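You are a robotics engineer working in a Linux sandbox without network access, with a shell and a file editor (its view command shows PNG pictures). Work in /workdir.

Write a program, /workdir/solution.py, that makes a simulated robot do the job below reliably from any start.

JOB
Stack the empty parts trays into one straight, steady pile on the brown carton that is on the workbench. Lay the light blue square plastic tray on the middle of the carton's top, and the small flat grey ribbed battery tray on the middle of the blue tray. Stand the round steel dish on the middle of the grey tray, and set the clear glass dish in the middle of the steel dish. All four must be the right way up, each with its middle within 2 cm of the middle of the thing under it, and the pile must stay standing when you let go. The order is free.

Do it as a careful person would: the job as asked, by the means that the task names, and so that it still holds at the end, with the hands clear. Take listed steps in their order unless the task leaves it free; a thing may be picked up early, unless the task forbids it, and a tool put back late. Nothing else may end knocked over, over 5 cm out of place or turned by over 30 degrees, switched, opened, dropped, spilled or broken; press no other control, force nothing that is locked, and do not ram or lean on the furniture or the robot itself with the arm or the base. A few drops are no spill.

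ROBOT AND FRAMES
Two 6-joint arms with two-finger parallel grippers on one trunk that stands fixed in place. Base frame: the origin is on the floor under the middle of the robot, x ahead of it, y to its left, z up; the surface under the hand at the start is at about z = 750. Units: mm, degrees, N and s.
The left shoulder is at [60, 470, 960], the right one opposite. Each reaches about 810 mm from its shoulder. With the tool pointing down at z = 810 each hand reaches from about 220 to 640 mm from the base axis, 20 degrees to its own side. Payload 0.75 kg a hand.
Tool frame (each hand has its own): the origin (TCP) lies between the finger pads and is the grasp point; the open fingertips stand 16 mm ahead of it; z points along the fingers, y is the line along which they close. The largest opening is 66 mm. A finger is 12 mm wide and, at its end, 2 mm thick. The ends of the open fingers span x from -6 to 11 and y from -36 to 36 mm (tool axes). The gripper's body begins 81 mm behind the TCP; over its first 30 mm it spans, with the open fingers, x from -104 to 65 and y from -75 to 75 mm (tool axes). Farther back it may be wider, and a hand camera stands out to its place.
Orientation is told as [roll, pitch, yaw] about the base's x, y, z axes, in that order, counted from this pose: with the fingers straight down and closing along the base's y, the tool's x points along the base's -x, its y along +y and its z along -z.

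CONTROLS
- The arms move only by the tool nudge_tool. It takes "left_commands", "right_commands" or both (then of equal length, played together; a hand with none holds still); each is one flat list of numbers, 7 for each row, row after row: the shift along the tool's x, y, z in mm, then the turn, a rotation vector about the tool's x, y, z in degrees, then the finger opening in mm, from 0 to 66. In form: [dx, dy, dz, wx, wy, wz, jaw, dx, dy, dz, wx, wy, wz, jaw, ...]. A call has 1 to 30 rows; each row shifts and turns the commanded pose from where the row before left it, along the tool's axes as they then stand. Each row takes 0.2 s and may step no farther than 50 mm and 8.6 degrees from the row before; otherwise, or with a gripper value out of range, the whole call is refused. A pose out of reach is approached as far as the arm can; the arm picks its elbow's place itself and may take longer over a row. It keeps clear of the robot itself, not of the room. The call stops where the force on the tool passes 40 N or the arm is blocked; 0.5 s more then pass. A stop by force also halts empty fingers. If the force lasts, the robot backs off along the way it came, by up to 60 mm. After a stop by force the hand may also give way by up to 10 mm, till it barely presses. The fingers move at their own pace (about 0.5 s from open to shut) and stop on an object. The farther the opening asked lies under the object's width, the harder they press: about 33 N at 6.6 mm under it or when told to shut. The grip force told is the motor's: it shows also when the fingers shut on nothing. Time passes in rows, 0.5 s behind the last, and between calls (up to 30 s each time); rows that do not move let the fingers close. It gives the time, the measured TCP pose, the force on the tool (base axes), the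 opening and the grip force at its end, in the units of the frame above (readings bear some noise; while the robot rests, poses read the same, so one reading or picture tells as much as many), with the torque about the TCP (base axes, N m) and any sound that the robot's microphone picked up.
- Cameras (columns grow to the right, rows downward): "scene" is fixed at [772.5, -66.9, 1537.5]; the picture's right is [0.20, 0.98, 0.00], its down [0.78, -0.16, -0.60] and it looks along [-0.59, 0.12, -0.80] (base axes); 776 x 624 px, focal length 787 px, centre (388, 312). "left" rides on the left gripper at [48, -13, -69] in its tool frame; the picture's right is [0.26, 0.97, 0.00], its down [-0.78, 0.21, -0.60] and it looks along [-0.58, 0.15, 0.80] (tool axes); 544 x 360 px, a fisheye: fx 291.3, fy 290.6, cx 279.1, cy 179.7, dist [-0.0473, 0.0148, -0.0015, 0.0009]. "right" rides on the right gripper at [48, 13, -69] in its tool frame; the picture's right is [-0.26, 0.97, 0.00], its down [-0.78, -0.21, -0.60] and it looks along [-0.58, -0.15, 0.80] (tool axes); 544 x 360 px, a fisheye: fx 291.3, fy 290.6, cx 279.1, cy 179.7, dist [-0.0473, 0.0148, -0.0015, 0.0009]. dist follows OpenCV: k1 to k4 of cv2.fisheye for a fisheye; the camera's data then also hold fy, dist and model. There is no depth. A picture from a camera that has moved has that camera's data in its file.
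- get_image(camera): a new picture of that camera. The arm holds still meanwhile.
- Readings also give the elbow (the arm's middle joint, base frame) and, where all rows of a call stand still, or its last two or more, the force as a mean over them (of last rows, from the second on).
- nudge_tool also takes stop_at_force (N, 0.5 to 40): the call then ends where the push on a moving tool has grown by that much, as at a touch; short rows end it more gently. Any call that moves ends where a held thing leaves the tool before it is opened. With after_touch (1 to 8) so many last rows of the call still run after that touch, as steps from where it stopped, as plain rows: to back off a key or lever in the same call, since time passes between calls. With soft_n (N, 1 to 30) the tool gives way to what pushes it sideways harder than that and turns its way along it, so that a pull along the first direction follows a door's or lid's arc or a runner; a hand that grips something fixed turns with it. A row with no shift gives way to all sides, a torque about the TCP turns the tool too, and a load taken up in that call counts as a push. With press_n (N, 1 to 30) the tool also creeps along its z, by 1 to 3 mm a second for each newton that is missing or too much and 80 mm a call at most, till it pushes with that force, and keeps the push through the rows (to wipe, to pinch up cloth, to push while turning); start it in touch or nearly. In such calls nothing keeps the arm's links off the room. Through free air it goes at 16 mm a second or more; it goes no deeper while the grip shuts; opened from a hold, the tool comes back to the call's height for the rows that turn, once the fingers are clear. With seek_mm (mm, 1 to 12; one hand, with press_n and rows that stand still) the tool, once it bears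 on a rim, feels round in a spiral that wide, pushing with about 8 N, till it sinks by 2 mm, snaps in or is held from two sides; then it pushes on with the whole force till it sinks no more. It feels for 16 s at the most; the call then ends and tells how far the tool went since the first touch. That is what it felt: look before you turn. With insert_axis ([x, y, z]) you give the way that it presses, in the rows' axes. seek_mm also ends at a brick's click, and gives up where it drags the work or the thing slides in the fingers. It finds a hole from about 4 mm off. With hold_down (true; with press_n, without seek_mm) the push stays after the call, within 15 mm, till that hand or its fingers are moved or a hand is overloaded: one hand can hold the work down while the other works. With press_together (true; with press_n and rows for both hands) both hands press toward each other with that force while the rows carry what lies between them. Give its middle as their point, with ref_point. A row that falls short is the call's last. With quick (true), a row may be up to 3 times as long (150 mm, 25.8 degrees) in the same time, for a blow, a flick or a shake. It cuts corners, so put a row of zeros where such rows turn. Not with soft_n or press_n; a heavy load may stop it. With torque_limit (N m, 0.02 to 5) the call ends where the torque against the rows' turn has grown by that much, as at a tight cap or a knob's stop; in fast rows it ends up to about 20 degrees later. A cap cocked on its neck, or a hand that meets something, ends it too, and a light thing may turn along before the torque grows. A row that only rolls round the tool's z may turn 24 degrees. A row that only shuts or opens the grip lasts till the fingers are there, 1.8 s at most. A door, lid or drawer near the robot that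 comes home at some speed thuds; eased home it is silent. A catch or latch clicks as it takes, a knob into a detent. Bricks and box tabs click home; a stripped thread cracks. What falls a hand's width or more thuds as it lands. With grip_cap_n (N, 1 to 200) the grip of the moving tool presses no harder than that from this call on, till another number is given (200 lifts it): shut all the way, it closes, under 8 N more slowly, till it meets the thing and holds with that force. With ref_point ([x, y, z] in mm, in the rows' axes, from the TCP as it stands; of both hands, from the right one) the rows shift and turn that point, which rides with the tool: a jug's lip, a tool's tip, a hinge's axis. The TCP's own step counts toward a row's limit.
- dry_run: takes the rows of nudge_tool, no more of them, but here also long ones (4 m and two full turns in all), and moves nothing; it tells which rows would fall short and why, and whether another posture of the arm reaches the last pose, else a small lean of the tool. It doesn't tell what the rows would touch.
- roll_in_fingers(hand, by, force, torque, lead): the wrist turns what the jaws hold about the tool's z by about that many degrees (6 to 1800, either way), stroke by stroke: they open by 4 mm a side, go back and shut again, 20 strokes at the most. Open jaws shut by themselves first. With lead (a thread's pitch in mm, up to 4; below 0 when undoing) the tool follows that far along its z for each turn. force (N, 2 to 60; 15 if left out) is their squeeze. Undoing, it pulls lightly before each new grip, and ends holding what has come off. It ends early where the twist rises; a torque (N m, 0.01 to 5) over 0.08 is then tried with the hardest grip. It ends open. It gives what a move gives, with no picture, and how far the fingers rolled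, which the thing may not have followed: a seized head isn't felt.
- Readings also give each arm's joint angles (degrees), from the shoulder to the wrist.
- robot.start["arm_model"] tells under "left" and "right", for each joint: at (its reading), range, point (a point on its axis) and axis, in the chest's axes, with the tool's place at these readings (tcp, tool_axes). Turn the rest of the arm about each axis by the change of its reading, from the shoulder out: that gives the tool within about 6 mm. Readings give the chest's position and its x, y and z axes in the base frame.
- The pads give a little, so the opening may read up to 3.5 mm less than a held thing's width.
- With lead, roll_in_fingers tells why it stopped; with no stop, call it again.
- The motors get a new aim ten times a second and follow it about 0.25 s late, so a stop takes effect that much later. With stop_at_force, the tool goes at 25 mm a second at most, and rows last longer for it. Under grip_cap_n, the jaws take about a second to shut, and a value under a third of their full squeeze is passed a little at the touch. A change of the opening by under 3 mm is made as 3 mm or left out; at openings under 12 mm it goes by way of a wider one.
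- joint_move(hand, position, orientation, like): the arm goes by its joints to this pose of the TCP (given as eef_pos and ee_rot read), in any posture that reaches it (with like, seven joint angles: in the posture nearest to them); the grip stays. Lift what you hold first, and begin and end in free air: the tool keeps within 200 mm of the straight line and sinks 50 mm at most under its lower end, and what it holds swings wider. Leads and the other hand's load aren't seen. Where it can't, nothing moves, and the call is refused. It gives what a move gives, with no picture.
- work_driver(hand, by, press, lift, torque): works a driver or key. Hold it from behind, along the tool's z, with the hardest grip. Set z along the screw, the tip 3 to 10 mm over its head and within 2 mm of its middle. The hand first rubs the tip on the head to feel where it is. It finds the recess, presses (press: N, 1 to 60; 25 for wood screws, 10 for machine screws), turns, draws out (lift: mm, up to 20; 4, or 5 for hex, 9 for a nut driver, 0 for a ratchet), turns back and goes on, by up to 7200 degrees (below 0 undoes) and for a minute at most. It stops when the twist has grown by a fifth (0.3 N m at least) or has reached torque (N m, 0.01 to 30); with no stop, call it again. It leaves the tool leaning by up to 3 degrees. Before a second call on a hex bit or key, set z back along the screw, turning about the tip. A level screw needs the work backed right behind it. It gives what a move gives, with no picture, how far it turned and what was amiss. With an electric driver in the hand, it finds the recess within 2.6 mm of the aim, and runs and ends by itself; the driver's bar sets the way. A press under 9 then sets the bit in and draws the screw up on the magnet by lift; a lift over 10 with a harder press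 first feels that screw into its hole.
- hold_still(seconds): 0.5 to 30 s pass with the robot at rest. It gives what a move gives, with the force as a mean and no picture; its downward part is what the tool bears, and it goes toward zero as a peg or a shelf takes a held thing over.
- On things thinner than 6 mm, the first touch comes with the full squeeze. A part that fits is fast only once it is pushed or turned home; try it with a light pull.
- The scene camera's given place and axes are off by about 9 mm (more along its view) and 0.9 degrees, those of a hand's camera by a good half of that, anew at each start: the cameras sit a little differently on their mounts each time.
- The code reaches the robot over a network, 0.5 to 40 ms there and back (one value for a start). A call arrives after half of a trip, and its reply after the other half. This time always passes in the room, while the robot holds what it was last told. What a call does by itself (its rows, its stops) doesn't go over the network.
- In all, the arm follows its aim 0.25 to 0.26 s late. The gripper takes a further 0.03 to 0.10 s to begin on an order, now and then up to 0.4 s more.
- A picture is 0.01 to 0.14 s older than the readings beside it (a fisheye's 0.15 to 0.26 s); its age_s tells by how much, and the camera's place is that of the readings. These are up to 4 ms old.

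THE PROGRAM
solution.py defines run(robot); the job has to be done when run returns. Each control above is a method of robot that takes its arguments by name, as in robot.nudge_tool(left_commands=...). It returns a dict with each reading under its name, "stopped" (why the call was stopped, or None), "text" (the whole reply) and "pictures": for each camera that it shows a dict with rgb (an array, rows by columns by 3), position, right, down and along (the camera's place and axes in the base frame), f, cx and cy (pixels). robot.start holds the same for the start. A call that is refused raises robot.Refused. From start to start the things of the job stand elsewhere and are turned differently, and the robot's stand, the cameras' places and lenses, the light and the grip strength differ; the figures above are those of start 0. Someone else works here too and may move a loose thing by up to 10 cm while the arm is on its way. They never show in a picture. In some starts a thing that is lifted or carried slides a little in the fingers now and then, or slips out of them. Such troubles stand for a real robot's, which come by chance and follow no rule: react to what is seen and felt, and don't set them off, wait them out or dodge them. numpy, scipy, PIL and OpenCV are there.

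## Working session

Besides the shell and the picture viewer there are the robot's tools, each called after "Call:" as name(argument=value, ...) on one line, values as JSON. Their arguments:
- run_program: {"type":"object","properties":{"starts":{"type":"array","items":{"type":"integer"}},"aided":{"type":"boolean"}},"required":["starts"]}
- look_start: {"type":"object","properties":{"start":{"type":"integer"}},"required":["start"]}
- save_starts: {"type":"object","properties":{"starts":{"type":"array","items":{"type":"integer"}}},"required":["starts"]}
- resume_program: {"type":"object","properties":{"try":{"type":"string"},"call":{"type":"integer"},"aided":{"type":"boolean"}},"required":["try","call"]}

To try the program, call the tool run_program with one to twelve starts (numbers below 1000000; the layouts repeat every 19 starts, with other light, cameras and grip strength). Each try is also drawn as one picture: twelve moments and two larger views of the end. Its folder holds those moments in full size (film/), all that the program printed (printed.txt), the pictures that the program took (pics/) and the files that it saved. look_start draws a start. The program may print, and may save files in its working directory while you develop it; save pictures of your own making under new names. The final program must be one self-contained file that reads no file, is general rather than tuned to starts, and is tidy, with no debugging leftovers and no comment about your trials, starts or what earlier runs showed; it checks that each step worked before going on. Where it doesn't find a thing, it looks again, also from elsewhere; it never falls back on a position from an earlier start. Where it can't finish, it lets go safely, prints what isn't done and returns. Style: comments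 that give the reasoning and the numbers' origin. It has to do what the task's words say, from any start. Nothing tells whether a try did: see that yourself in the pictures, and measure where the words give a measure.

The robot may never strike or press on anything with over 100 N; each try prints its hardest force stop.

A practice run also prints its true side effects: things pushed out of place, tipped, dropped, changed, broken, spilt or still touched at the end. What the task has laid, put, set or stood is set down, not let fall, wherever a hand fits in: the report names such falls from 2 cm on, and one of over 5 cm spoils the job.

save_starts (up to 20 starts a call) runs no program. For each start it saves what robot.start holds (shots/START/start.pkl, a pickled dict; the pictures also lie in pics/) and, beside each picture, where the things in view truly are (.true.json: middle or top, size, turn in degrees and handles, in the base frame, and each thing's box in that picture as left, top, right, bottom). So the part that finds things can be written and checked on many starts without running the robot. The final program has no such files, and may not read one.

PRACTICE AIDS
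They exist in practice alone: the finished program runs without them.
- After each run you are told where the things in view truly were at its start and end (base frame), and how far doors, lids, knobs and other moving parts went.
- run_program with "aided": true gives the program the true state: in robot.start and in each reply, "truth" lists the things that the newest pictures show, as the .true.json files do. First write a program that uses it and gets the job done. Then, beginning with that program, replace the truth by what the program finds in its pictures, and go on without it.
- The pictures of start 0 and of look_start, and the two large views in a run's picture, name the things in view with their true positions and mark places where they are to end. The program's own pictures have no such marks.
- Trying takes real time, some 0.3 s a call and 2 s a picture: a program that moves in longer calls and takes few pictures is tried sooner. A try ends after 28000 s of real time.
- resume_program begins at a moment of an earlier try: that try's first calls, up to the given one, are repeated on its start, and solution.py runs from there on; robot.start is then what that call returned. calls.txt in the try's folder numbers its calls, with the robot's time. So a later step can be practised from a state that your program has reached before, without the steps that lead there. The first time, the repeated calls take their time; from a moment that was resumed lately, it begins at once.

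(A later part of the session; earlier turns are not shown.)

```bash
cd /workdir; cat $(ls -d runs/* | tail -1)/log.txt | cut -c1-170
```

```text
    0 #0 find
    4 #3    sight carton 0.86 1.00 z750 err [ 8.3  5.8 14.8] yaw -1 tilt 0.3/0 c[-0.21  0.03  0.  ] | 0.55 1.00 z750 err [26.2  6.6 11.6] yaw -2 tilt 2.5/0 c[-0.21  0.03 
    4 #3    sight blue tray 0.74 1.00 z790 err [ 3.7 16.  -1.4] yaw -1 tilt 1.6/0 c[ 0.58 -0.03 -0.06] | 0.68 1.00 z750 err [ -2.7  22.  -14.2] yaw -0 tilt 0.8/0 c[ 0.58 
    4 #3    sight grey tray 0.74 1.00 z750 err [0.3 7.9 8.6] yaw -1 tilt 1.7/0 c[ 0.38 -0.04  0.06]
    4 #3    sight steel dish 0.81 1.00 z750 err [-2.3  3.7  7.4] yaw 0 tilt 1.3/0 c[ 0.45 -0.03 -0.3 ] | 0.78 1.00 z750 err [-2.   3.8  7.8] yaw 0 tilt 1.3/0 c[ 0.45 -0.0
    4 #3    sight glass dish 0.85 1.00 z750 err [ 5.4 10.5  8.4] yaw 0 tilt 0.8/0 c[ 0.04 -0.   -0.15]
    4 #3 PLAN blue tray left 3.5 lean 5 [402.   4.  44. -37.] [518.  -4.  62.  42.] goal [428.4  55.6 800. ] -91
    4 #3 inspect_pile
   12 #5    sight carton 0.67 0.92 z750 err [ 1.  -6.4  1.7] yaw 1 tilt 1.2/0 c[-0.13  0.03 -0.02]
   12 #5 PILE carto [420.  50. 750.] t0
   15 #7    sight blue tray 0.92 1.00 z790 err [-2.3 -0.3 -0.9] yaw 1 tilt 1.2/0 c[ 0.9  -0.05 -0.01] | 0.69 1.00 z750 err [ 31.9  -7.7 -32.8] yaw -89 tilt 1.5/0 c[ 0.91 
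   15 #7 PLAN blue tray left 4.8 lean 14 [383.  15.  36. -52.] [515.   3.  51. -13.] goal [417.4  47.6 800. ] -44
   15 #7 pick
   21 #10    track blue tray 0.90 0.65 [-1.5 -0.1 -1.5 -0.9 -0.1 -0.2] err [-2.6 -0.9 -1.5] yaw 0 tilt 0.9/0
   24 #14    track blue tray 0.87 0.61 [ 0.3  0.5  0.1 -0.6  0.1  0.2] err [-2.   0.7  0.1] yaw -1 tilt 0.6/0
   26 #15    move touch [-0.5 -2.1  3.8 -0.3 -0.3 -0. ]
   26 #15 PRINT Trouble: the fingers did not get down beside the wall of the blue tray.
   26 #15 PLAN blue tray left 4.8 lean 14 [380.  15.  35. -50.] [515.   3.  51. -13.] goal [417.4  47.6 800. ] -44
   26 #15 inspect_pile
   31 #18    sight carton 0.68 0.96 z750 err [-5.1 -2.6  0.5] yaw -1 tilt 0.4/0 c[-0.11  0.03 -0.03]
   31 #18 PILE carto [420.  50. 750.] t0
   34 #20    sight blue tray 0.91 1.00 z790 err [-4.2 -1.6 -1.1] yaw -1 tilt 0.9/0 c[ 0.91 -0.05 -0.01] | 0.69 1.00 z750 err [ 28.3  -8.5 -32.7] yaw 89 tilt 0.6/0 c[ 0.93
   34 #20 PLAN blue tray left 5.1 lean 14 [376.  15.  35. -50.] [512.   3.  50. -10.] goal [414.4  47.5 800. ] -46
   34 #20 pick
   39 #23    track blue tray 0.86 0.66 [ 1.5  3.3 -0.6 -0.8  0.3  0.3] err [-1.7  1.2 -0.6] yaw -1 tilt 0.8/0
   43 #28    track blue tray 0.87 0.61 [ 0.2 -0.4  0.4 -0.3  0.2 -0.2] err [-1.2  1.   0.4] yaw -2 tilt 0.4/0
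   44 #29    move touch [ 0.9 -2.2  3.8 -0.4 -0.4 -0.4]
   44 #29 PRINT Trouble: the fingers did not get down beside the wall of the blue tray.
   44 #29 PLAN blue tray left 5.1 lean 14 [376.  15.  35. -48.] [512.   3.  50. -10.] goal [414.4  47.5 800. ] -46
   44 #29 inspect_pile
   48 #32    sight carton 0.66 0.97 z750 err [-5.5 -2.9  0.1] yaw -2 tilt 0.4/0 c[-0.11  0.03 -0.03]
   48 #32 PILE carto [420.  50. 750.] t0
   51 #34    sight blue tray 0.91 1.00 z790 err [-3.8 -3.  -0.7] yaw -2 tilt 0.8/0 c[ 0.91 -0.05 -0.01] | 0.69 1.00 z750 err [ 29.9 -10.4 -32. ] yaw 87 tilt 1.2/0 c[ 0.92
   51 #34 PLAN blue tray left 5.3 lean 14 [374.  15.  34. -48.] [511.   3.  50. -10.] goal [414.1  46.8 800. ] 133
   51 #34 pick
   57 #37    track blue tray 0.87 0.66 [ 2.9  4.  -0.3 -0.6  0.3  0.3] err [-0.3  0.6 -0.3] yaw -2 tilt 0.7/0
   61 #42    track blue tray 0.90 0.61 [-0.3 -0.7  1.1 -0.   0.1 -0.2] err [-0.3  0.   1.1] yaw -3 tilt 0.1/0
   63 #43    move touch [ 0.3 -1.2  3.7 -0.3 -0.4 -0.1]
   63 #43 PRINT Trouble: the fingers did not get down beside the wall of the blue tray.
   63 #43 PLAN blue tray left 5.3 lean 14 [374.  15.  34. -47.] [511.   3.  50. -10.] goal [414.1  46.8 800. ] 133
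   63 #43 inspect_pile
   67 #46    sight carton 0.68 0.98 z750 err [-5.5 -4.5  0.7] yaw -3 tilt 0.5/0 c[-0.1   0.03 -0.03]
   67 #46 PILE carto [420.  50. 750.] t0
   70 #48    sight blue tray 0.91 1.00 z790 err [-3.5 -2.5 -0.6] yaw -2 tilt 0.9/0 c[ 0.9  -0.05 -0.01] | 0.69 1.00 z750 err [ 28.2 -10.4 -31.8] yaw 88 tilt 0.4/0 c[ 0.92
   70 #48 PLAN blue tray left 5.5 lean 14 [370.  15.  34. -47.] [512.   2.  50.  -9.] goal [413.8  45.3 800. ] 132
   70 #48 pick
   76 #51    track blue tray 0.87 0.66 [ 2.8  3.8 -0.5 -0.4  0.2  0. ] err [-0.   0.9 -0.5] yaw -2 tilt 0.4/0
   77 #53    track blue tray 0.87 0.59 [-0.4  0.3 -0.4 -0.2  0.2  0.2] err [-0.4  1.3 -0.4] yaw -2 tilt 0.3/0
   79 #54    move touch [ 0.8 -1.3  3.9 -0.2 -0.2  0. ]
   79 #54 PRINT Trouble: the fingers did not get down beside the wall of the blue tray.
   79 #54 PLAN blue tray left 5.5 lean 14 [369.  15.  34. -47.] [512.   2.  50.  -9.] goal [413.8  45.3 800. ] 132
   79 #54 inspect_pile
   83 #57    sight carton 0.67 0.98 z750 err [-5.  -5.9  0.9] yaw -3 tilt 0.4/0 c[-0.1   0.03 -0.03]
   83 #57 PILE carto [420.  50. 750.] t0
   86 #59    sight blue tray 0.91 1.00 z790 err [-3.1 -3.2 -0.2] yaw -3 tilt 0.8/0 c[ 0.91 -0.05 -0.01] | 0.69 1.00 z750 err [ 28.8 -11.1 -31.4] yaw 87 tilt 0.5/0 c[ 0.92
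   86 #59 PLAN blue tray left 5.4 lean 14 [366.  14.  33. -45.] [513.   2.  50.  -9.] goal [414.4  44.2 800. ] 132
   86 #59 pick
   92 #62    track blue tray 0.86 0.66 [ 3.   4.6 -0.2 -0.5  0.4  0.4] err [ 0.4  1.2 -0.2] yaw -3 tilt 0.6/0
   94 #65    track blue tray 0.89 0.61 [-0.2 -0.9  0.3  0.   0.2 -0.2] err [0.3 0.3 0.3] yaw -3 tilt 0.2/0
   95 #66    move touch [ 0.2  0.2  3.7 -0.1 -0.5  0. ]
   95 #66 PRINT Trouble: the fingers did not get down beside the wall of the blue tray.
   95 #66 PLAN blue tray left 5.4 lean 14 [366.  14.  33. -45.] [513.   2.  50.  -9.] goal [414.4  44.2 800. ] 132
   95 #66 inspect_pile
   99 #69    sight carton 0.67 0.98 z750 err [-5.  -4.5  0.6] yaw -3 tilt 0.6/0 c[-0.11  0.03 -0.02]
   99 #69 PILE carto [420.  50. 750.] t0
  102 #71    sight blue tray 0.90 1.00 z790 err [-3.4 -4.1  0.1] yaw -3 tilt 0.9/0 c[ 0.9  -0.05  0.  ] | 0.69 1.00 z750 err [ 28.2 -13.1 -30.1] yaw 87 tilt 0.7/0 c[ 0.92
  102 #71 PLAN blue tray left 5.5 lean 14 [362.  14.  33. -45.] [512.   2.  50.  -9.] goal [414.2  45.3 800. ] 132
  102 #71 pick
  108 #74    track blue tray 0.86 0.67 [ 3.9  5.4 -0.6 -0.5  0.5  0.3] err [ 0.9  1.2 -0.6] yaw -3 tilt 0.7/0
  110 #77    track blue tray 0.88 0.60 [-0.4 -0.5  0.5 -0.1  0.2 -0.1] err [0.7 0.8 0.5] yaw -3 tilt 0.2/0
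  111 #78    move touch [ 0.7  0.3  3.9 -0.1 -0.4 -0.1]
  111 #78 PRINT Trouble: the fingers did not get down beside the wall of the blue tray.
  111 #78 PLAN blue tray left 5.5 lean 14 [362.  14.  32. -43.] [512.   2.  50.  -9.] goal [414.2  45.3 800. ] 132
  111 #78 inspect_pile
  116 #81    sight carton 0.67 0.98 z750 err [-6.6 -6.5  0.6] yaw -4 tilt 0.5/0 c[-0.11  0.03 -0.02]
  116 #81 PILE carto [420.  50. 750.] t0
  119 #83    sight blue tray 0.90 1.00 z790 err [-3.5 -4.2 -0.4] yaw -3 tilt 0.9/0 c[ 0.9  -0.05 -0.01] | 0.69 1.00 z750 err [ 27.5 -12.9 -30.3] yaw 87 tilt 0.2/0 c[ 0.92
  119 #83 PLAN blue tray left 5.9 lean 14 [358.  14.  32. -44.] [512.   2.  50.  -8.] goal [412.9  43.7 800. ] 131
  119 #83 pick
  124 #86    track blue tray 0.85 0.69 [ 4.9  5.3 -0.6 -0.4  0.1  0.4] err [ 1.9  0.8 -0.6] yaw -3 tilt 0.5/0
  129 #92    track blue tray 0.90 0.60 [-0.8 -0.9  0.6  0.1  0.1 -0.1] err [1.2 0.1 0.6] yaw -3 tilt 0.1/0
  131 #93    move touch [ 1.2 -1.3  3.6 -0.5 -0.7  0.1]
  133 #94    jaw 0 2.9 32.8 bias [-0.2  0.3 -0.7  0.3  1.4 -4.6]
  135 #96    track blue tray 0.91 0.34 [ 1.6 -1.5 -0.1  0.2 -0.3  0.2] err [ 0.9  0.6 -0.2] yaw -3 tilt 0.1/0
  135 #96 line_up
  139 #99    track blue tray 0.93 0.34 [-1.7 -1.   0.3  0.5 -0.5 -0.3] err [-1.  -2.5  1.4] yaw -4 tilt 1.1/0
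  139 #99    track carton 0.68 0.28 [ 7.2  3.7  1.4  0.  -0.5  0.7] err [-0.2 -2.7  1.4] yaw -3 tilt 0.5/0
  144 #105    track blue tray 0.94 0.34 [-0.1 -0.  -0.3 -0.2  0.4  0.1] err [ 0.  -2.3  1.1] yaw -3 tilt 0.6/2
  144 #105    track carton 0.68 0.31 [ 0.8  0.   2.6  0.1 -0.5 -0.2] err [ 0.7 -2.7  2.6] yaw -3 tilt 0.5/0
  149 #110    track blue tray 0.94 0.36 [-0.  -0.1 -0.1 -0.2  0.4  0.1] err [-0.7 -2.2  1.1] yaw -3 tilt 0.5/1
  149 #110    track carton 0.67 0.29 [-0.7  0.3  1.4  0.3 -0.4  0. ] err [-0.1 -2.5  1.4] yaw -3 tilt 0.5/0
  149 #110 lower
  151 #111    move touch [ 1.4  0.   3.5 -0.  -0.4  0.1]
  151 #112    track blue tray 0.93 0.34 [0.  0.2 1.3 0.8 0.1 0. ] err [-0.3 -2.2  1.8] yaw -3 tilt 0.9/0
  151 #112 let_go
  154 #114    jaw 18 18.0 0.2 bias [-0.2  0.3 -0.7  0.3  1.4 -4.6]
  155 #115 inspect_pile
  158 #118    sight carton 0.65 0.78 z750 err [-6.1 -3.7  0.2] yaw -3 tilt 0.6/0 c[ 0.81 -0.05  0.03]
  158 #118    track blue tray 0.84 1.00 [-0.1  2.3  0.   0.5  0.8 -0.1] err [-6.8 -2.9  1.8] yaw -3 tilt 1.4/0
  158 #118 PILE carto [420.  50. 750.] t0 blue  [422.  52. 800.] t0
  158 #118 PLAN grey tray right 6.1 lean 22 [ 508.   18.   71. -136.] [544.  -8.  48.  20.] goal [415.1  49.3 808.5] -138
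  158 #118 inspect_pile
  164 #121    sight carton 
  164 #121 PRINT Trouble: the carton is not where it was last seen.
  164 #121 find
  168 #123    sight carton 0.85 0.89 z750 err [-2.8 -2.3 14.7] yaw -1 tilt 0.3/0 c[ 0.48 -0.02  0.02] | 0.57 0.87 z750 err [14.8 -1.3 10.9] yaw -2 tilt 2.5/0 c[ 0.48 -0.0
  172 #125    sight carton 0.76 0.79 z750 err [-12.8 -14.3   0.5] yaw -3 tilt 0.8/0 c[ 0.67 -0.03 -0.01]
  172 #125 PLAN grey tray right 6.2 lean 14 [ 492.   13.   63. -132.] [559.  -4.  60.  17.] goal [408.9  38.  808.5] -138
  172 #125 inspect_pile
  178 #128    sight carton 0.76 0.70 z750 err [ 0.8 -0.3 -0.6] yaw -3 tilt 1.5/0 c[ 0.6  -0.   -0.04]
  178 #128    track blue tray 0.91 1.00 [ 0.4 -0.6  1.1 -0.9  1.4  0.1] err [ 1.4 -3.9  1. ] yaw -2 tilt 1.7/0
  178 #128 PILE carto [420.  50. 750.] t0 blue  [422.  52. 800.] t0
  181 #130    sight grey tray 0.85 1.00 z750 err [ 1.9 -3.7 -3.4] yaw -2 tilt 0.6/0 c[ 0.43 -0.05  0.07] | 0.57 1.00 z750 err [243.3 530.3   8.7] yaw -14 tilt 5.1/0 c[ 0.
  181 #130 PLAN grey tray left 5.3 lean 14 [571.  14.  66. -75.] [561. -14.  75.  98.] goal [423.2  48.  808.5] 43
  181 #130 inspect_pile
  188 #133    sight carton 0.69 0.78 z750 err [-5.4 -4.4  0.2] yaw -4 tilt 1.4/0 c[ 0.81 -0.05  0.03]
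  188 #133    track blue tray 0.83 1.00 [-0.4  0.4  1.3  1.2  0.6  0.2] err [-5.7 -2.6  1.3] yaw -3 tilt 1.3/0
  188 #133 PILE carto [420.  50. 750.] t0 blue  [422.  52. 800.] t0
  190 #135    sight grey tray 0.82 1.00 z750 err [-4.1 -4.3 -3.5] yaw -3 tilt 0.5/0 c[ 0.54 -0.06  0.2 ] | 0.52 1.00 z750 err [ -5.1 -24.7  -3.7] yaw -3 tilt 0.6/0 c[ 0.5
  190 #135 pick
  196 #138    track grey tray 0.17 0.91 [-6.9 10.1  4.3  1.2 -0.5 -0.8] err [ -5.  -67.5   4.3] yaw -4 tilt 1.3/0
  196 #138 PRINT Trouble: the grey tray is no longer under the hand.
  196 #139 PLAN grey tray left 6.6 lean 14 [570.  14.  66. -75.] [434.  -3.  32.   8.] goal [510. 260. 750.] 150
  196 #139 inspect_pile
  199 #140    move  [  1.3   2.1 -10.6   1.5  -0.3  -0. ]
  201 #142    sight carton 0.66 0.80 z750 err [-6.  -1.5  0.7] yaw -3 tilt 0.8/0 c[ 0.83 -0.05  0.03]
  201 #142    track blue tray 0.85 1.00 [ 0.1 -0.4  1.5  1.3  0.5 -0.1] err [-6.7 -0.8  1.5] yaw -3 tilt 1.4/0
  201 #142 PILE carto [420.  50. 750.] t0 blue  [422.  52. 800.] t0
  204 #144    sight grey tray 0.80 0.75 z750 err [-1.2 -0.8  0.6] yaw -3 tilt 0.8/0 c[ 0.47 -0.05  0.08] | 0.50 0.87 z750 err [ -1.9 -21.4  -0.6] yaw -3 tilt 0.1/0 c[ 0.4
  206 #146    sight grey tray 0.84 1.00 z750 err [-3.9 -1.7 -2.9] yaw -3 tilt 0.3/0 c[ 0.51 -0.06  0.15] | 0.53 1.00 z750 err [-3.1 19.8 -1.3] yaw -3 tilt 0.6/0 c[ 0.51 -
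  206 #146 PLAN grey tray left 2.8 lean 5 [510.   5.  56. -67.] [553.  -5.  73.  93.] goal [415.3  51.4 808.5] 42
  206 #146 pick
  211 #149    track grey tray 0.71 0.84 [1.2 1.  0.7 0.4 1.3 0.3] err [-2.3 -1.4  0.7] yaw -3 tilt 1.3/0
  215 #153    track grey tray 0.69 0.78 [ 0.4 -0.5  1.8  0.4  0.8 -0. ] err [-1.  -2.5  1.8] yaw -2 tilt 0.9/0
  217 #154    move touch [ 1.  -1.4  5.2 -0.5 -0.8 -0.2]
  217 #154 PRINT Trouble: the fingers did not get down beside the wall of the grey tray.
  217 #154 PLAN grey tray left 2.4 lean 5 [512.   5.  56. -68.] [553.  -5.  73.  93.] goal [415.3  51.4 808.5] 42
  217 #154 inspect_pile
  222 #157    sight carton 
  222 #157 PRINT Trouble: the carton is not where it was last seen.
  222 #157 find
  226 #159    sight carton 0.84 0.90 z750 err [-2.8 -2.3 14.7] yaw -1 tilt 0.3/0 c[ 0.48 -0.02  0.02] | 0.57 0.88 z750 err [14.8 -1.3 10.7] yaw -2 tilt 2.4/0 c[ 0.48 -0.0
  229 #161    sight carton 
  235 #164    sight carton 
  241 #167    sight carton 
  245 #170    sight carton 
  250 #173    sight carton 0.73 0.72 z750 err [-3.2 -1.   0.8] yaw -2 tilt 0.8/0 c[ 0.73 -0.05  0.04]
  250 #173 PLAN grey tray left 2.5 lean 5 [512.   5.  56. -68.] [554.  -5.  73.  92.] goal [418.5  51.1 808.5] 43
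  250 #173 inspect_pile
  253 #175    sight carton 0.56 0.78 z750 err [-5.5 -1.8  1. ] yaw -2 tilt 11.8/0 c[ 0.79 -0.05 -0.  ]
  253 #175    track blue tray 0.83 1.00 [-1.5  2.   1.8  1.2  0.4 -0.2] err [-2.6 -1.5  3.4] yaw -2 tilt 1.3/0
  253 #175 PILE carto [420.  50. 750.] t0 blue  [422.  52. 800.] t0
  255 #177    sight grey tray 0.82 1.00 z750 err [-1.6 -4.9 -2.2] yaw -2 tilt 0.7/0 c[ 0.51 -0.06  0.17] | 0.52 1.00 z750 err [ -2.6 -24.8  -1.7] yaw -2 tilt 0.4/0 c[ 0.5
  255 #177 PLAN grey tray left 2.6 lean 5 [510.   5.  56. -67.] [556.  -5.  73.  92.] goal [419.3  50.7 810. ] 43
  255 #177 pick
  261 #180    track grey tray 0.69 0.82 [0.5 2.2 1.4 0.4 0.8 0.5] err [-0.8 -3.2  1.4] yaw -1 tilt 0.9/0
  266 #186    track grey tray 0.68 0.79 [-0.1 -0.1  1.5  0.3  0.5 -0.2] err [-0.4 -3.7  1.5] yaw -1 tilt 0.6/0
  268 #187    move touch [-0.4 -2.3  4.6 -0.1 -0.4  0.1]
  268 #187 PRINT Trouble: the fingers did not get down beside the wall of the grey tray.
  268 #187 PLAN grey tray left 2.5 lean 5 [509.   5.  56. -67.] [556.  -5.  73.  92.] goal [419.3  50.7 810. ] 43
  268 #187 inspect_pile
  273 #190    sight carton 
  273 #190 PRINT Trouble: the carton is not where it was last seen.
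  273 #190 find
  276 #192    sight carton 0.85 0.88 z750 err [-2.8 -2.3 14.6] yaw -1 tilt 0.3/0 c[ 0.48 -0.02  0.02] | 0.58 0.87 z750 err [14.7 -1.2 10.7] yaw -2 tilt 2.5/0 c[ 0.48 -0.0
  280 #194    sight carton 
  284 #195    move  [-6.  -3.3  7.6 -0.7 -1.6 -0.5]
  286 #197    sight carton 
  292 #200    sight carton 
  296 #203    sight carton 
  301 #206    sight carton 0.74 0.74 z750 err [-1.4 -1.8  0.9] yaw -2 tilt 0.9/0 c[ 0.73 -0.05  0.04]
  301 #206 PLAN grey tray left 2.4 lean 5 [509.   5.  56. -67.] [554.  -5.  73.  92.] goal [418.9  52.3 808.5] 44
  301 #206 inspect_pile
  304 #208    sight carton 
  304 #208 PRINT Trouble: the carton is not where it was last seen.
  308 #209 PRINT Not done: the grey tray is not on the blue tray.
  308 #209 PRINT Not done: the steel dish is not on the grey tray.
  308 #209 PRINT Not done: the glass dish is not on the steel dish.
  308 #209 cpu 71
```

```bash
cd /workdir && ls -la . src dev runs && wc -l src/* dev/trace.py && cat dev/build.sh && cat src/10_geometry.py src/20_things.py
```

```text
.:
total 96
drwxr-xr-x 10 agent agent  4096 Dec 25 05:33 .
drwxr-xr-x 22 root  root   4096 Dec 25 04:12 ..
drwxr-xr-x  2 agent agent  4096 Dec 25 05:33 __pycache__
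-rw-r--r--  1 agent agent   742 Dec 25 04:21 crops.py
drwxr-xr-x  2 agent agent  4096 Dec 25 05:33 dev
drwxr-xr-x  2 agent agent  4096 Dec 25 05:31 old
drwxr-xr-x  2 agent agent  4096 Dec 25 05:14 pics
drwxr-xr-x 13 agent agent  4096 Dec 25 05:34 runs
drwxr-xr-x 41 agent agent  4096 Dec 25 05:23 shots
-rw-r--r--  1 agent agent 49702 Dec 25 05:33 solution.py
drwxr-xr-x  2 agent agent  4096 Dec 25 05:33 src
drwxr-xr-x  3 agent agent  4096 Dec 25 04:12 start0

dev:
total 492
drwxr-xr-x  2 agent agent   4096 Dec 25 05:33 .
drwxr-xr-x 10 agent agent   4096 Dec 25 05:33 ..
-rw-r--r--  1 agent agent   1760 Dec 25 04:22 base0.py
-rwxr-xr-x  1 agent agent    182 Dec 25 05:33 build.sh
-rw-r--r--  1 agent agent   5943 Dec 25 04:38 core.py
-rw-r--r--  1 agent agent 253769 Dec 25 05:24 det0.pkl
-rw-r--r--  1 agent agent   3424 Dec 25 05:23 det0.py
-rw-r--r--  1 agent agent    702 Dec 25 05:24 det1.py
-rw-r--r--  1 agent agent   2624 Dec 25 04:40 dims.py
-rw-r--r--  1 agent agent   4762 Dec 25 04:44 exp1.py
-rw-r--r--  1 agent agent    990 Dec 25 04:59 exp2.py
-rw-r--r--  1 agent agent   2344 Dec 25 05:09 exp3.py
-rw-r--r--  1 agent agent   1767 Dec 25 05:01 expc.py
-rw-r--r--  1 agent agent   4878 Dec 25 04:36 fingerfit.py
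-rw-r--r--  1 agent agent    873 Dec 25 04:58 hyst.py
-rw-r--r--  1 agent agent   1723 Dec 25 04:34 kin0.py
-rw-r--r--  1 agent agent    664 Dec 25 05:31 lib.py
-rw-r--r--  1 agent agent    579 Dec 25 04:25 mont.py
-rw-r--r--  1 agent agent   3325 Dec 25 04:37 mounts.pkl
-rw-r--r--  1 agent agent    935 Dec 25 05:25 plat.py
-rw-r--r--  1 agent agent   1313 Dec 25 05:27 ring.py
-rw-r--r--  1 agent agent 123610 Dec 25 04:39 surv.pkl
-rw-r--r--  1 agent agent   2321 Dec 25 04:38 surv.py
-rw-r--r--  1 agent agent   1740 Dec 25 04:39 surv2.py
-rw-r--r--  1 agent agent    517 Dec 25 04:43 t1.py
-rw-r--r--  1 agent agent    994 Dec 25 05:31 t2.py
-rw-r--r--  1 agent agent   4200 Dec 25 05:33 trace.py
-rw-r--r--  1 agent agent    614 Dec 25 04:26 zoom.py

runs:
total 52
drwxr-xr-x 13 agent agent 4096 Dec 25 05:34 .
drwxr-xr-x 10 agent agent 4096 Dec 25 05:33 ..
drwxr-xr-x  4 agent agent 4096 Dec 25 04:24 002_start6
drwxr-xr-x  4 agent agent 4096 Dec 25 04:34 003_start0
drwxr-xr-x  4 agent agent 4096 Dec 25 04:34 003_start14
drwxr-xr-x  4 agent agent 4096 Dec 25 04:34 003_start7
drwxr-xr-x  4 agent agent 4096 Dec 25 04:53 004_start0
drwxr-xr-x  4 agent agent 4096 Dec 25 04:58 005_start0
drwxr-xr-x  4 agent agent 4096 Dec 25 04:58 005_start7
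drwxr-xr-x  4 agent agent 4096 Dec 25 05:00 006_start0
drwxr-xr-x  4 agent agent 4096 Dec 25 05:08 007_start2
drwxr-xr-x  4 agent agent 4096 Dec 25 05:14 008_start2
drwxr-xr-x  4 agent agent 4096 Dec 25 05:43 010_start0

src:
total 68
drwxr-xr-x  2 agent agent  4096 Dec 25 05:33 .
drwxr-xr-x 10 agent agent  4096 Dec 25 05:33 ..
-rw-r--r--  1 agent agent  1684 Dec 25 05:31 10_geometry.py
-rw-r--r--  1 agent agent  4521 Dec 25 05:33 20_things.py
-rw-r--r--  1 agent agent  9059 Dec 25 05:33 30_vision.py
-rw-r--r--  1 agent agent  8757 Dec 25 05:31 40_arm.py
-rw-r--r--  1 agent agent  3802 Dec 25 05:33 50_plan.py
-rw-r--r--  1 agent agent 17679 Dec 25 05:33 60_job.py
   67 src/10_geometry.py
  136 src/20_things.py
  185 src/30_vision.py
  170 src/40_arm.py
   81 src/50_plan.py
  382 src/60_job.py
   74 dev/trace.py
 1095 total
#!/bin/sh
cd /workdir; if [ "$1" = final ]; then cat src/*.py > solution.py; else cat src/*.py dev/trace.py > solution.py; fi; python3 -m py_compile solution.py && wc -l solution.py
import copy
import itertools
from collections import namedtuple

import cv2
import numpy as np
from scipy.spatial.transform import Rotation

BENCH = 750.0
DOWN = np.diag([-1.0, 1.0, -1.0])


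class Trouble(Exception):
    """A step did not work out; the message says what was seen or felt."""


def turn(vector):
    return Rotation.from_rotvec(vector, degrees=True).as_matrix()


def turn_of(R):
    return Rotation.from_matrix(R).as_rotvec(degrees=True)


def wrap(angle, period=360):
    return (angle + period / 2) % period - period / 2


class Pose:
    def __init__(self, R, p):
        self.R, self.p = np.array(R, float), np.array(p, float)

    def __matmul__(self, other):
        return Pose(self.R @ other.R, self.R @ other.p + self.p)

    def __call__(self, points):
        return np.asarray(points) @ self.R.T + self.p

    def inv(self):
        return Pose(self.R.T, -self.R.T @ self.p)

    def moved(self, step):
        """Shifted by step[:3] and turned about its own origin by step[3:], in outer axes."""
        return Pose(turn(step[3:]) @ self.R if len(step) > 3 else self.R, self.p + step[:3])

    def raised(self, height):
        return self.moved([0, 0, height])

    def minus(self, other):
        return np.r_[self.p - other.p, turn_of(self.R @ other.R.T)]

    def beside(self, other):
        return np.linalg.norm(self.p[:2] - other.p[:2])

    @property
    def yaw(self):
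        return np.degrees(np.arctan2(self.R[1, 0] - self.R[0, 1], self.R[0, 0] + self.R[1, 1]))

    @property
    def tilt(self):
        return np.degrees(np.arccos(np.clip(self.R[2, 2], -1, 1)))


def level(x, y, z, yaw=0):
    return Pose(turn([0, 0, yaw]), [x, y, z])


ANY, BLUER, LINE = range(3)


def segment(a, b, look=ANY, step=3):
    a, b = np.array(a, float), np.array(b, float)
    length = np.linalg.norm(b - a)
    n = max(2, round(length / step))
    points = a + (b - a) * ((np.arange(n) + 1) / (n + 1))[:, None]
    return np.column_stack([points, np.tile((b - a) / length, (n, 1)), np.full(n, look)])


def circle(radius, z, look=ANY, n=90):
    a = np.arange(n) * 2 * np.pi / n
    c, s, one = np.cos(a), np.sin(a), np.ones(n)
    return np.column_stack([radius * c, radius * s, z * one, -s, c, 0 * one, look * one])


def corners(hx, hy):
    return [(hx, -hy), (hx, hy), (-hx, hy), (-hx, -hy)]


def rectangle(hx, hy, z):
    c = corners(hx, hy)
    return np.vstack([segment((*c[i - 1], z), (*c[i], z), step=1.5) for i in range(4)])


def box_edges(eye, hx, hy, height, look, creases):
    c = corners(hx, hy)
    facing = [eye[0] > hx, eye[1] > hy, eye[0] < -hx, eye[1] < -hy]
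    edges = []
    for i in range(4):
        a, b = c[i], c[(i + 1) % 4]
        z = 0 if facing[i] else height
        edges.append(segment((*a, z), (*b, z), look))
        if facing[i] and creases:
            edges.append(segment((*a, height), (*b, height)))
        if facing[i] != facing[i - 1]:
            edges.append(segment((*a, 0), (*a, height), look))
    return np.vstack(edges)


Grip = namedtuple('Grip', 'walls back slope tip depth opening shut width')


class Thing:
    round = False
    under = None

    def __str__(self):
        return self.name

    @property
    def radius(self):
        return self.half[0] if self.round else np.hypot(*self.half)

    def body(self, pose):
        outline = circle(self.half[0], 0, n=24)[:, :2] if self.round else corners(*self.half)
        return pose([(x, y, z) for x, y in outline for z in (0, self.height)])

    def gap(self, pose, points):
        """How far each point lies outside the thing, sideways or above."""
        q = pose.inv()(points)
        side = np.hypot(q[:, 0], q[:, 1]) - self.half[0] if self.round else (np.abs(q[:, :2]) - self.half).max(1)
        return np.maximum(side, q[:, 2] - self.height)


class Carton(Thing):
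    name, half, height, seat = 'carton', (55, 75), 50, 50
    top = rectangle(55, 75, 50)
    blueness = (-0.7, 0.02)

    def edges(self, eye, piled):
        return box_edges(eye, 55, 75, 50, ANY, True)


class BlueTray(Thing):
    name, half, height, seat = 'blue tray', (52, 45), 14, 8.5
    top = np.vstack([rectangle(52, 45, 14), rectangle(48, 41, 14)])
    blueness = (0.2, 1.2)
    grip = Grip({0: 43, 90: 50, 180: 43, 270: 50}, 0, 0, 8, 5, 22, 0, (1.2, 6))

    def edges(self, eye, piled):
        return box_edges(eye, 51.8, 44.8, 13.8, BLUER, False)


class GreyTray(Thing):
    name, half, height, seat = 'grey tray', (32, 42), 8, 8
    top = np.vstack([segment((-32, y, 8), (32, y, 8), step=1.5) for y in (-41, -20.5, 0, 20.5, 41)]
                    + [segment((x, -42, 8), (x, 42, 8), step=1) for x in (-32, 32)])
    blueness = (0.12, 0.9)
    grip = Grip({0: 0, 180: 0}, 15, 0, 2, 5, 60, 30, (38, 45))

    def edges(self, eye, piled):
        look = ANY if piled else BLUER
        edges = []
        for s in (1, -1):
            z = 0 if s * eye[1] > 42 else 8
            edges.append(segment((-32, 42 * s, z), (32, 42 * s, z), look))
            z = 0 if s * eye[0] > 32 else 3
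            edges.append(segment((32 * s, -42, z), (32 * s, 42, z), look))
        for y in (-20.5, 0, 20.5):
            y += np.sign(eye[1] - y)
            edges.append(segment((-32, y, 8), (32, y, 8), step=6))
        return np.vstack(edges)


class SteelDish(Thing):
    name, half, height, seat, round = 'steel dish', (45, 45), 25, 14.5, True
    top = circle(44.5, 25, n=180)
    blueness = (0.07, 1.2)
    grip = Grip({yaw: 42.5 for yaw in range(0, 360, 15)}, 0, 18.5, 11, 14, 26, 0, (0.25, 5))

    def edges(self, eye, piled):
        return circle(45, 25, ANY if piled else BLUER)


class GlassDish(Thing):
    name, half, height, seat, round = 'glass dish', (42, 42), 32, None, True
    top = circle(41, 32, n=180)
    blueness = (-0.3, 0.2)
    grip = Grip({yaw: 40.5 for yaw in range(0, 360, 15)}, 0, 2, 21, 11, 26, 0, (1, 6))

    def edges(self, eye, piled):
        return circle(40.5, 32, LINE)


class Reel(Thing):
    name, half, height, round = 'wire reel', (36, 36), 40, True


ORDER = CARTON, BLUE, GREY, STEEL, GLASS = Carton(), BlueTray(), GreyTray(), SteelDish(), GlassDish()
REEL = Reel()
for lower, upper in zip(ORDER, ORDER[1:]):
    upper.under = lower
```

```bash
cd /workdir && cat src/30_vision.py
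```

```text
WORKSPACE = np.array([[150, -560], [690, 560]])


def camera_of(picture):
    axes = np.column_stack([picture['right'], picture['down'], picture['along']])
    return Pose(Rotation.from_matrix(axes).as_matrix(), picture['position'])


def tints(colours):
    """Lightness, blueness and greenness as logarithms, so that exposure and colour cast only add to them."""
    r, g, b = np.moveaxis(np.log(colours), -1, 0)
    return np.stack([(r + g + b) / 3, b - r, g - (r + b) / 2], -1)


class View:
    def __init__(self, picture, camera, wood=None):
        self.rgb = cv2.GaussianBlur(picture['rgb'].astype(np.float32) + 16, (0, 0), 0.7)
        self.camera = camera
        self.f = np.array([picture['f'], picture.get('fy', picture['f'])])
        self.c = np.array([picture['cx'], picture['cy']])
        self.dist = picture['dist'] if picture.get('model') == 'fisheye' else None
        self.hidden = np.zeros(self.rgb.shape[:2], np.uint8)
        self.wood = wood

    def project(self, points):
        q = (points - self.camera.p) @ self.camera.R
        if self.dist is None:
            return self.c + self.f * q[..., :2] / np.maximum(q[..., 2:], 1)
        r = np.hypot(q[..., :1], q[..., 1:2]) + 1e-9
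        a = np.arctan2(r, q[..., 2:])
        return self.c + self.f * q[..., :2] / r * a * np.polyval([*self.dist[::-1], 1], a * a)

    def colours(self, px):
        px = px.astype(np.float32)
        return cv2.remap(self.rgb, px[..., 0], px[..., 1], cv2.INTER_LINEAR, borderMode=cv2.BORDER_REPLICATE)

    def free(self, px):
        h, w = self.hidden.shape
        ij = np.round(px).astype(int)
        inner = np.clip(ij, 3, [w - 4, h - 4])
        return (ij == inner).all(-1) & (self.hidden[inner[..., 1], inner[..., 0]] == 0)

    def tints_at(self, points):
        px = self.project(points)
        return tints(self.colours(px[None])[0])[self.free(px)]

    def without(self, *bodies):
        """A copy in which whatever lies behind these convex point sets is left out."""
        view = copy.copy(self)
        view.hidden = self.hidden.copy()
        for points in bodies:
            hull = cv2.convexHull(np.clip(self.project(points), -3000, 3000).astype(np.int32))
            cv2.fillConvexPoly(view.hidden, hull, 1)
            cv2.polylines(view.hidden, [hull], True, 1, 7)
        return view

    def bench_tint(self):
        seen = self.tints_at(np.array([(x, y, BENCH) for x in range(250, 650, 8) for y in range(-450, 450, 8)]))
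        return np.median(seen[seen[:, 0] >= np.median(seen[:, 0]) - 0.3], axis=0)


def edge_peaks(view, px, normal, look, reach):
    k = np.arange(-reach - 4, reach + 4.1, 0.5)
    at = px[:, None] + k[None, :, None] * normal[:, None]
    profile = view.colours(at)
    slope = ((profile[:, 2:] - profile[:, :-2]) / cv2.blur(profile, (21, 1))[:, 1:-1])[:, 6:-6]
    bluer = slope[..., 2] - slope[..., 0]
    light = np.log(profile.mean(2))
    left, right = light[:, :-14], light[:, 14:]
    line = (np.minimum(left, right) + (left + right) / 2) / 2 - light[:, 7:-7]
    response = np.choose(look.astype(int)[:, None], [np.sqrt((slope ** 2).mean(2) + bluer ** 2), 1.5 * bluer, 0.5 * line])
    a, b, c = response[:, :-2], response[:, 1:-1], response[:, 2:]
    peak = (b > a) & (b >= c) & (b > 0) & view.free(at[:, 8:-8])
    where = k[8:-8] + 0.25 * (a - c) / np.minimum(a - 2 * b + c, -1e-6) * peak
    return where, peak * b ** 2 / (b ** 2 + 0.06 ** 2)


Fit = namedtuple('Fit', 'pose score seen weight')


def fit(view, edges, pose, sigma, reaches, expected=None):
    expected = expected or pose
    prior = np.diag(1 / np.array(sigma, float) ** 2)
    for reach in reaches:
        model = edges(pose.inv()(view.camera.p))
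        centre = view.project(pose(model[:, :3].mean(0)))
        free = view.free(view.project(pose(model[:, :3])))
        if free.sum() < 12:
            return Fit(pose, 0, 0, prior)
        points, along, look = pose(model[free, :3]), model[free, 3:6] @ pose.R.T, model[free, 6]
        px = view.project(points)
        normal = (view.project(points + 0.1 * along) - px)[:, ::-1] * [1, -1]
        normal /= np.linalg.norm(normal, axis=1, keepdims=True) + 1e-9
        normal *= np.where(((centre - px) * normal).sum(1, keepdims=True) < 0, -1, 1)
        where, strength = edge_peaks(view, px, normal, look, reach)
        by_shift = np.column_stack([((view.project(points + 0.1 * e) - px) * normal).sum(1) * 10 for e in np.eye(3)])
        J = np.hstack([by_shift, np.radians(np.cross(points - pose.p, by_shift))])
        pull = prior @ expected.minus(pose)
        step = np.zeros(6)
        for spread in reach * np.linspace(0.6, 0.35, 8):
            w = strength ** 2 * np.exp(-0.5 * ((where - (J @ step)[:, None]) / spread) ** 2)
            total = w.sum(1)
            trust = total / (total + 0.15) / (spread + 0.8) ** 2
            weight = J.T @ (J * trust[:, None]) + prior
            step = np.linalg.solve(weight, J.T @ (trust * (w * where).sum(1) / (total + 1e-9)) + pull)
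        pose = pose.moved(step)
    hit = (strength * np.exp(-0.5 * (where - (J @ step)[:, None]) ** 2)).max(1)
    return Fit(pose, hit.mean(), free.mean(), weight)


def track(view, thing, expected, sigma, piled=False, nudges=()):
    """The best fit close to an expected pose; further fits start from that pose moved by each nudge."""
    def edges(eye):
        return thing.edges(eye, piled)
    fits = [fit(view, edges, expected, sigma, (4, 3, 2))]
    fits += [fit(view, edges, expected.moved(nudge), sigma, (16, 9, 5, 3, 2), expected) for nudge in [(0, 0, 0), *nudges]]
    return max(fits, key=quality)


def around(distance):
    return [(distance * x, distance * y, 0) for x, y in ((1, 0), (-1, 0), (0, 1), (0, -1))]


def likely_poses(view, thing, z, region, count):
    xs, ys = (np.arange(low - thing.radius, high + thing.radius, 1.5) for low, high in np.transpose(region))
    px = view.project(np.stack(np.broadcast_arrays(xs[:, None], ys[None], z + thing.height), -1))
    gx, gy = np.gradient(tints(view.colours(px))[..., :2] * view.free(px)[..., None], axis=(0, 1))
    inner = cv2.erode(view.free(px).astype(np.uint8), None)
    xx, yy, xy = ((a * b).sum(2) * inner for a, b in ((gx, gx), (gy, gy), (gx, gy)))
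    field = np.dstack([xx - yy, 2 * xy]) / (xx + yy + 0.04 ** 2)[..., None]
    field = cv2.GaussianBlur(field, (0, 0), 1)[::2, ::2].astype(np.float32)
    yaws = np.arange(0, 1 if thing.round else 180, 5)
    half = int(thing.radius / 3) + 2
    match = []
    for yaw in yaws:
        R = turn([0, 0, yaw])
        cells, along = np.round(thing.top[:, :3] @ R[:2].T / 3).astype(int) + half, thing.top[:, 3:6] @ R[:2].T
        template = np.zeros((2 * half + 1, 2 * half + 1, 2), np.float32)
        np.add.at(template, tuple(cells.T), np.c_[along[:, 1] ** 2 - along[:, 0] ** 2, -2 * along.prod(1)])
        match.append(sum(cv2.filter2D(field[..., c], -1, template[..., c], borderType=cv2.BORDER_CONSTANT)
                         for c in (0, 1)))
    match = np.array(match)[:, half:-half, half:-half]
    for _ in range(count):
        a, i, j = np.unravel_index(match.argmax(), match.shape)
        yield level(xs[2 * (i + half)], ys[2 * (j + half)], z, yaws[a])
        match[np.abs(wrap(yaws - yaws[a], 180)) < 30, max(0, i - 4):i + 5, max(0, j - 4):j + 5] = -np.inf


def colour_cues(view, thing, pose):
    grid = np.mgrid[-1:1:19j, -1:1:19j].reshape(2, -1).T * thing.half * (0.6 if thing.round else 0.9)
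    inside = view.tints_at(pose(np.c_[grid, np.full(len(grid), thing.height)]))
    rim = view.tints_at(pose(np.vstack([circle(r, thing.height)[:, :3] for r in range(36, 47, 2)])))
    if len(inside) < 15:
        return None
    light, blue, green = np.median(inside, axis=0)
    return blue - view.wood[1], green - view.wood[2], rim[:, 0].mean() - light if len(rim) else 0


def has_its_colour(view, thing, pose):
    cues = colour_cues(view, thing, pose)
    return (cues is not None and thing.blueness[0] < cues[0] < thing.blueness[1] and abs(cues[1]) < 0.12
            and (thing is not GLASS or cues[2] > -0.45))


def search(view, thing, z, region=WORKSPACE, piled=False, load=()):
    """All plausible fits of the thing standing at height z; load is what stands on it, in its own frame."""
    tilt = 0.7 if thing is GLASS else 2.5
    for pose in likely_poses(view, thing, z, region, 6):
        rest = view.without(*(pose(body) for body in load))
        found = fit(rest, lambda eye: thing.edges(eye, piled), pose, (10, 10, 7, tilt, tilt, 5), (8, 5, 3, 2))
        if found.score > 0.5 and found.seen > 0.4 and (piled or has_its_colour(rest, thing, found.pose)):
            yield found


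def quality(found):
    return found.score * found.seen ** 0.35


def is_bare(view, centre, radius):
    points = np.vstack([circle(r, 0, n=int(r * 2))[:, :3] for r in np.arange(3, radius, 3)]) + centre
    seen = view.tints_at(points)
    odd = (np.abs(seen[:, 1:] - view.wood[1:]) > [0.22, 0.1]).any(1) | (seen[:, 0] < np.median(seen[:, 0]) - 0.45)
    return len(seen) > 0.8 * len(points) and odd.mean() < 0.01
```

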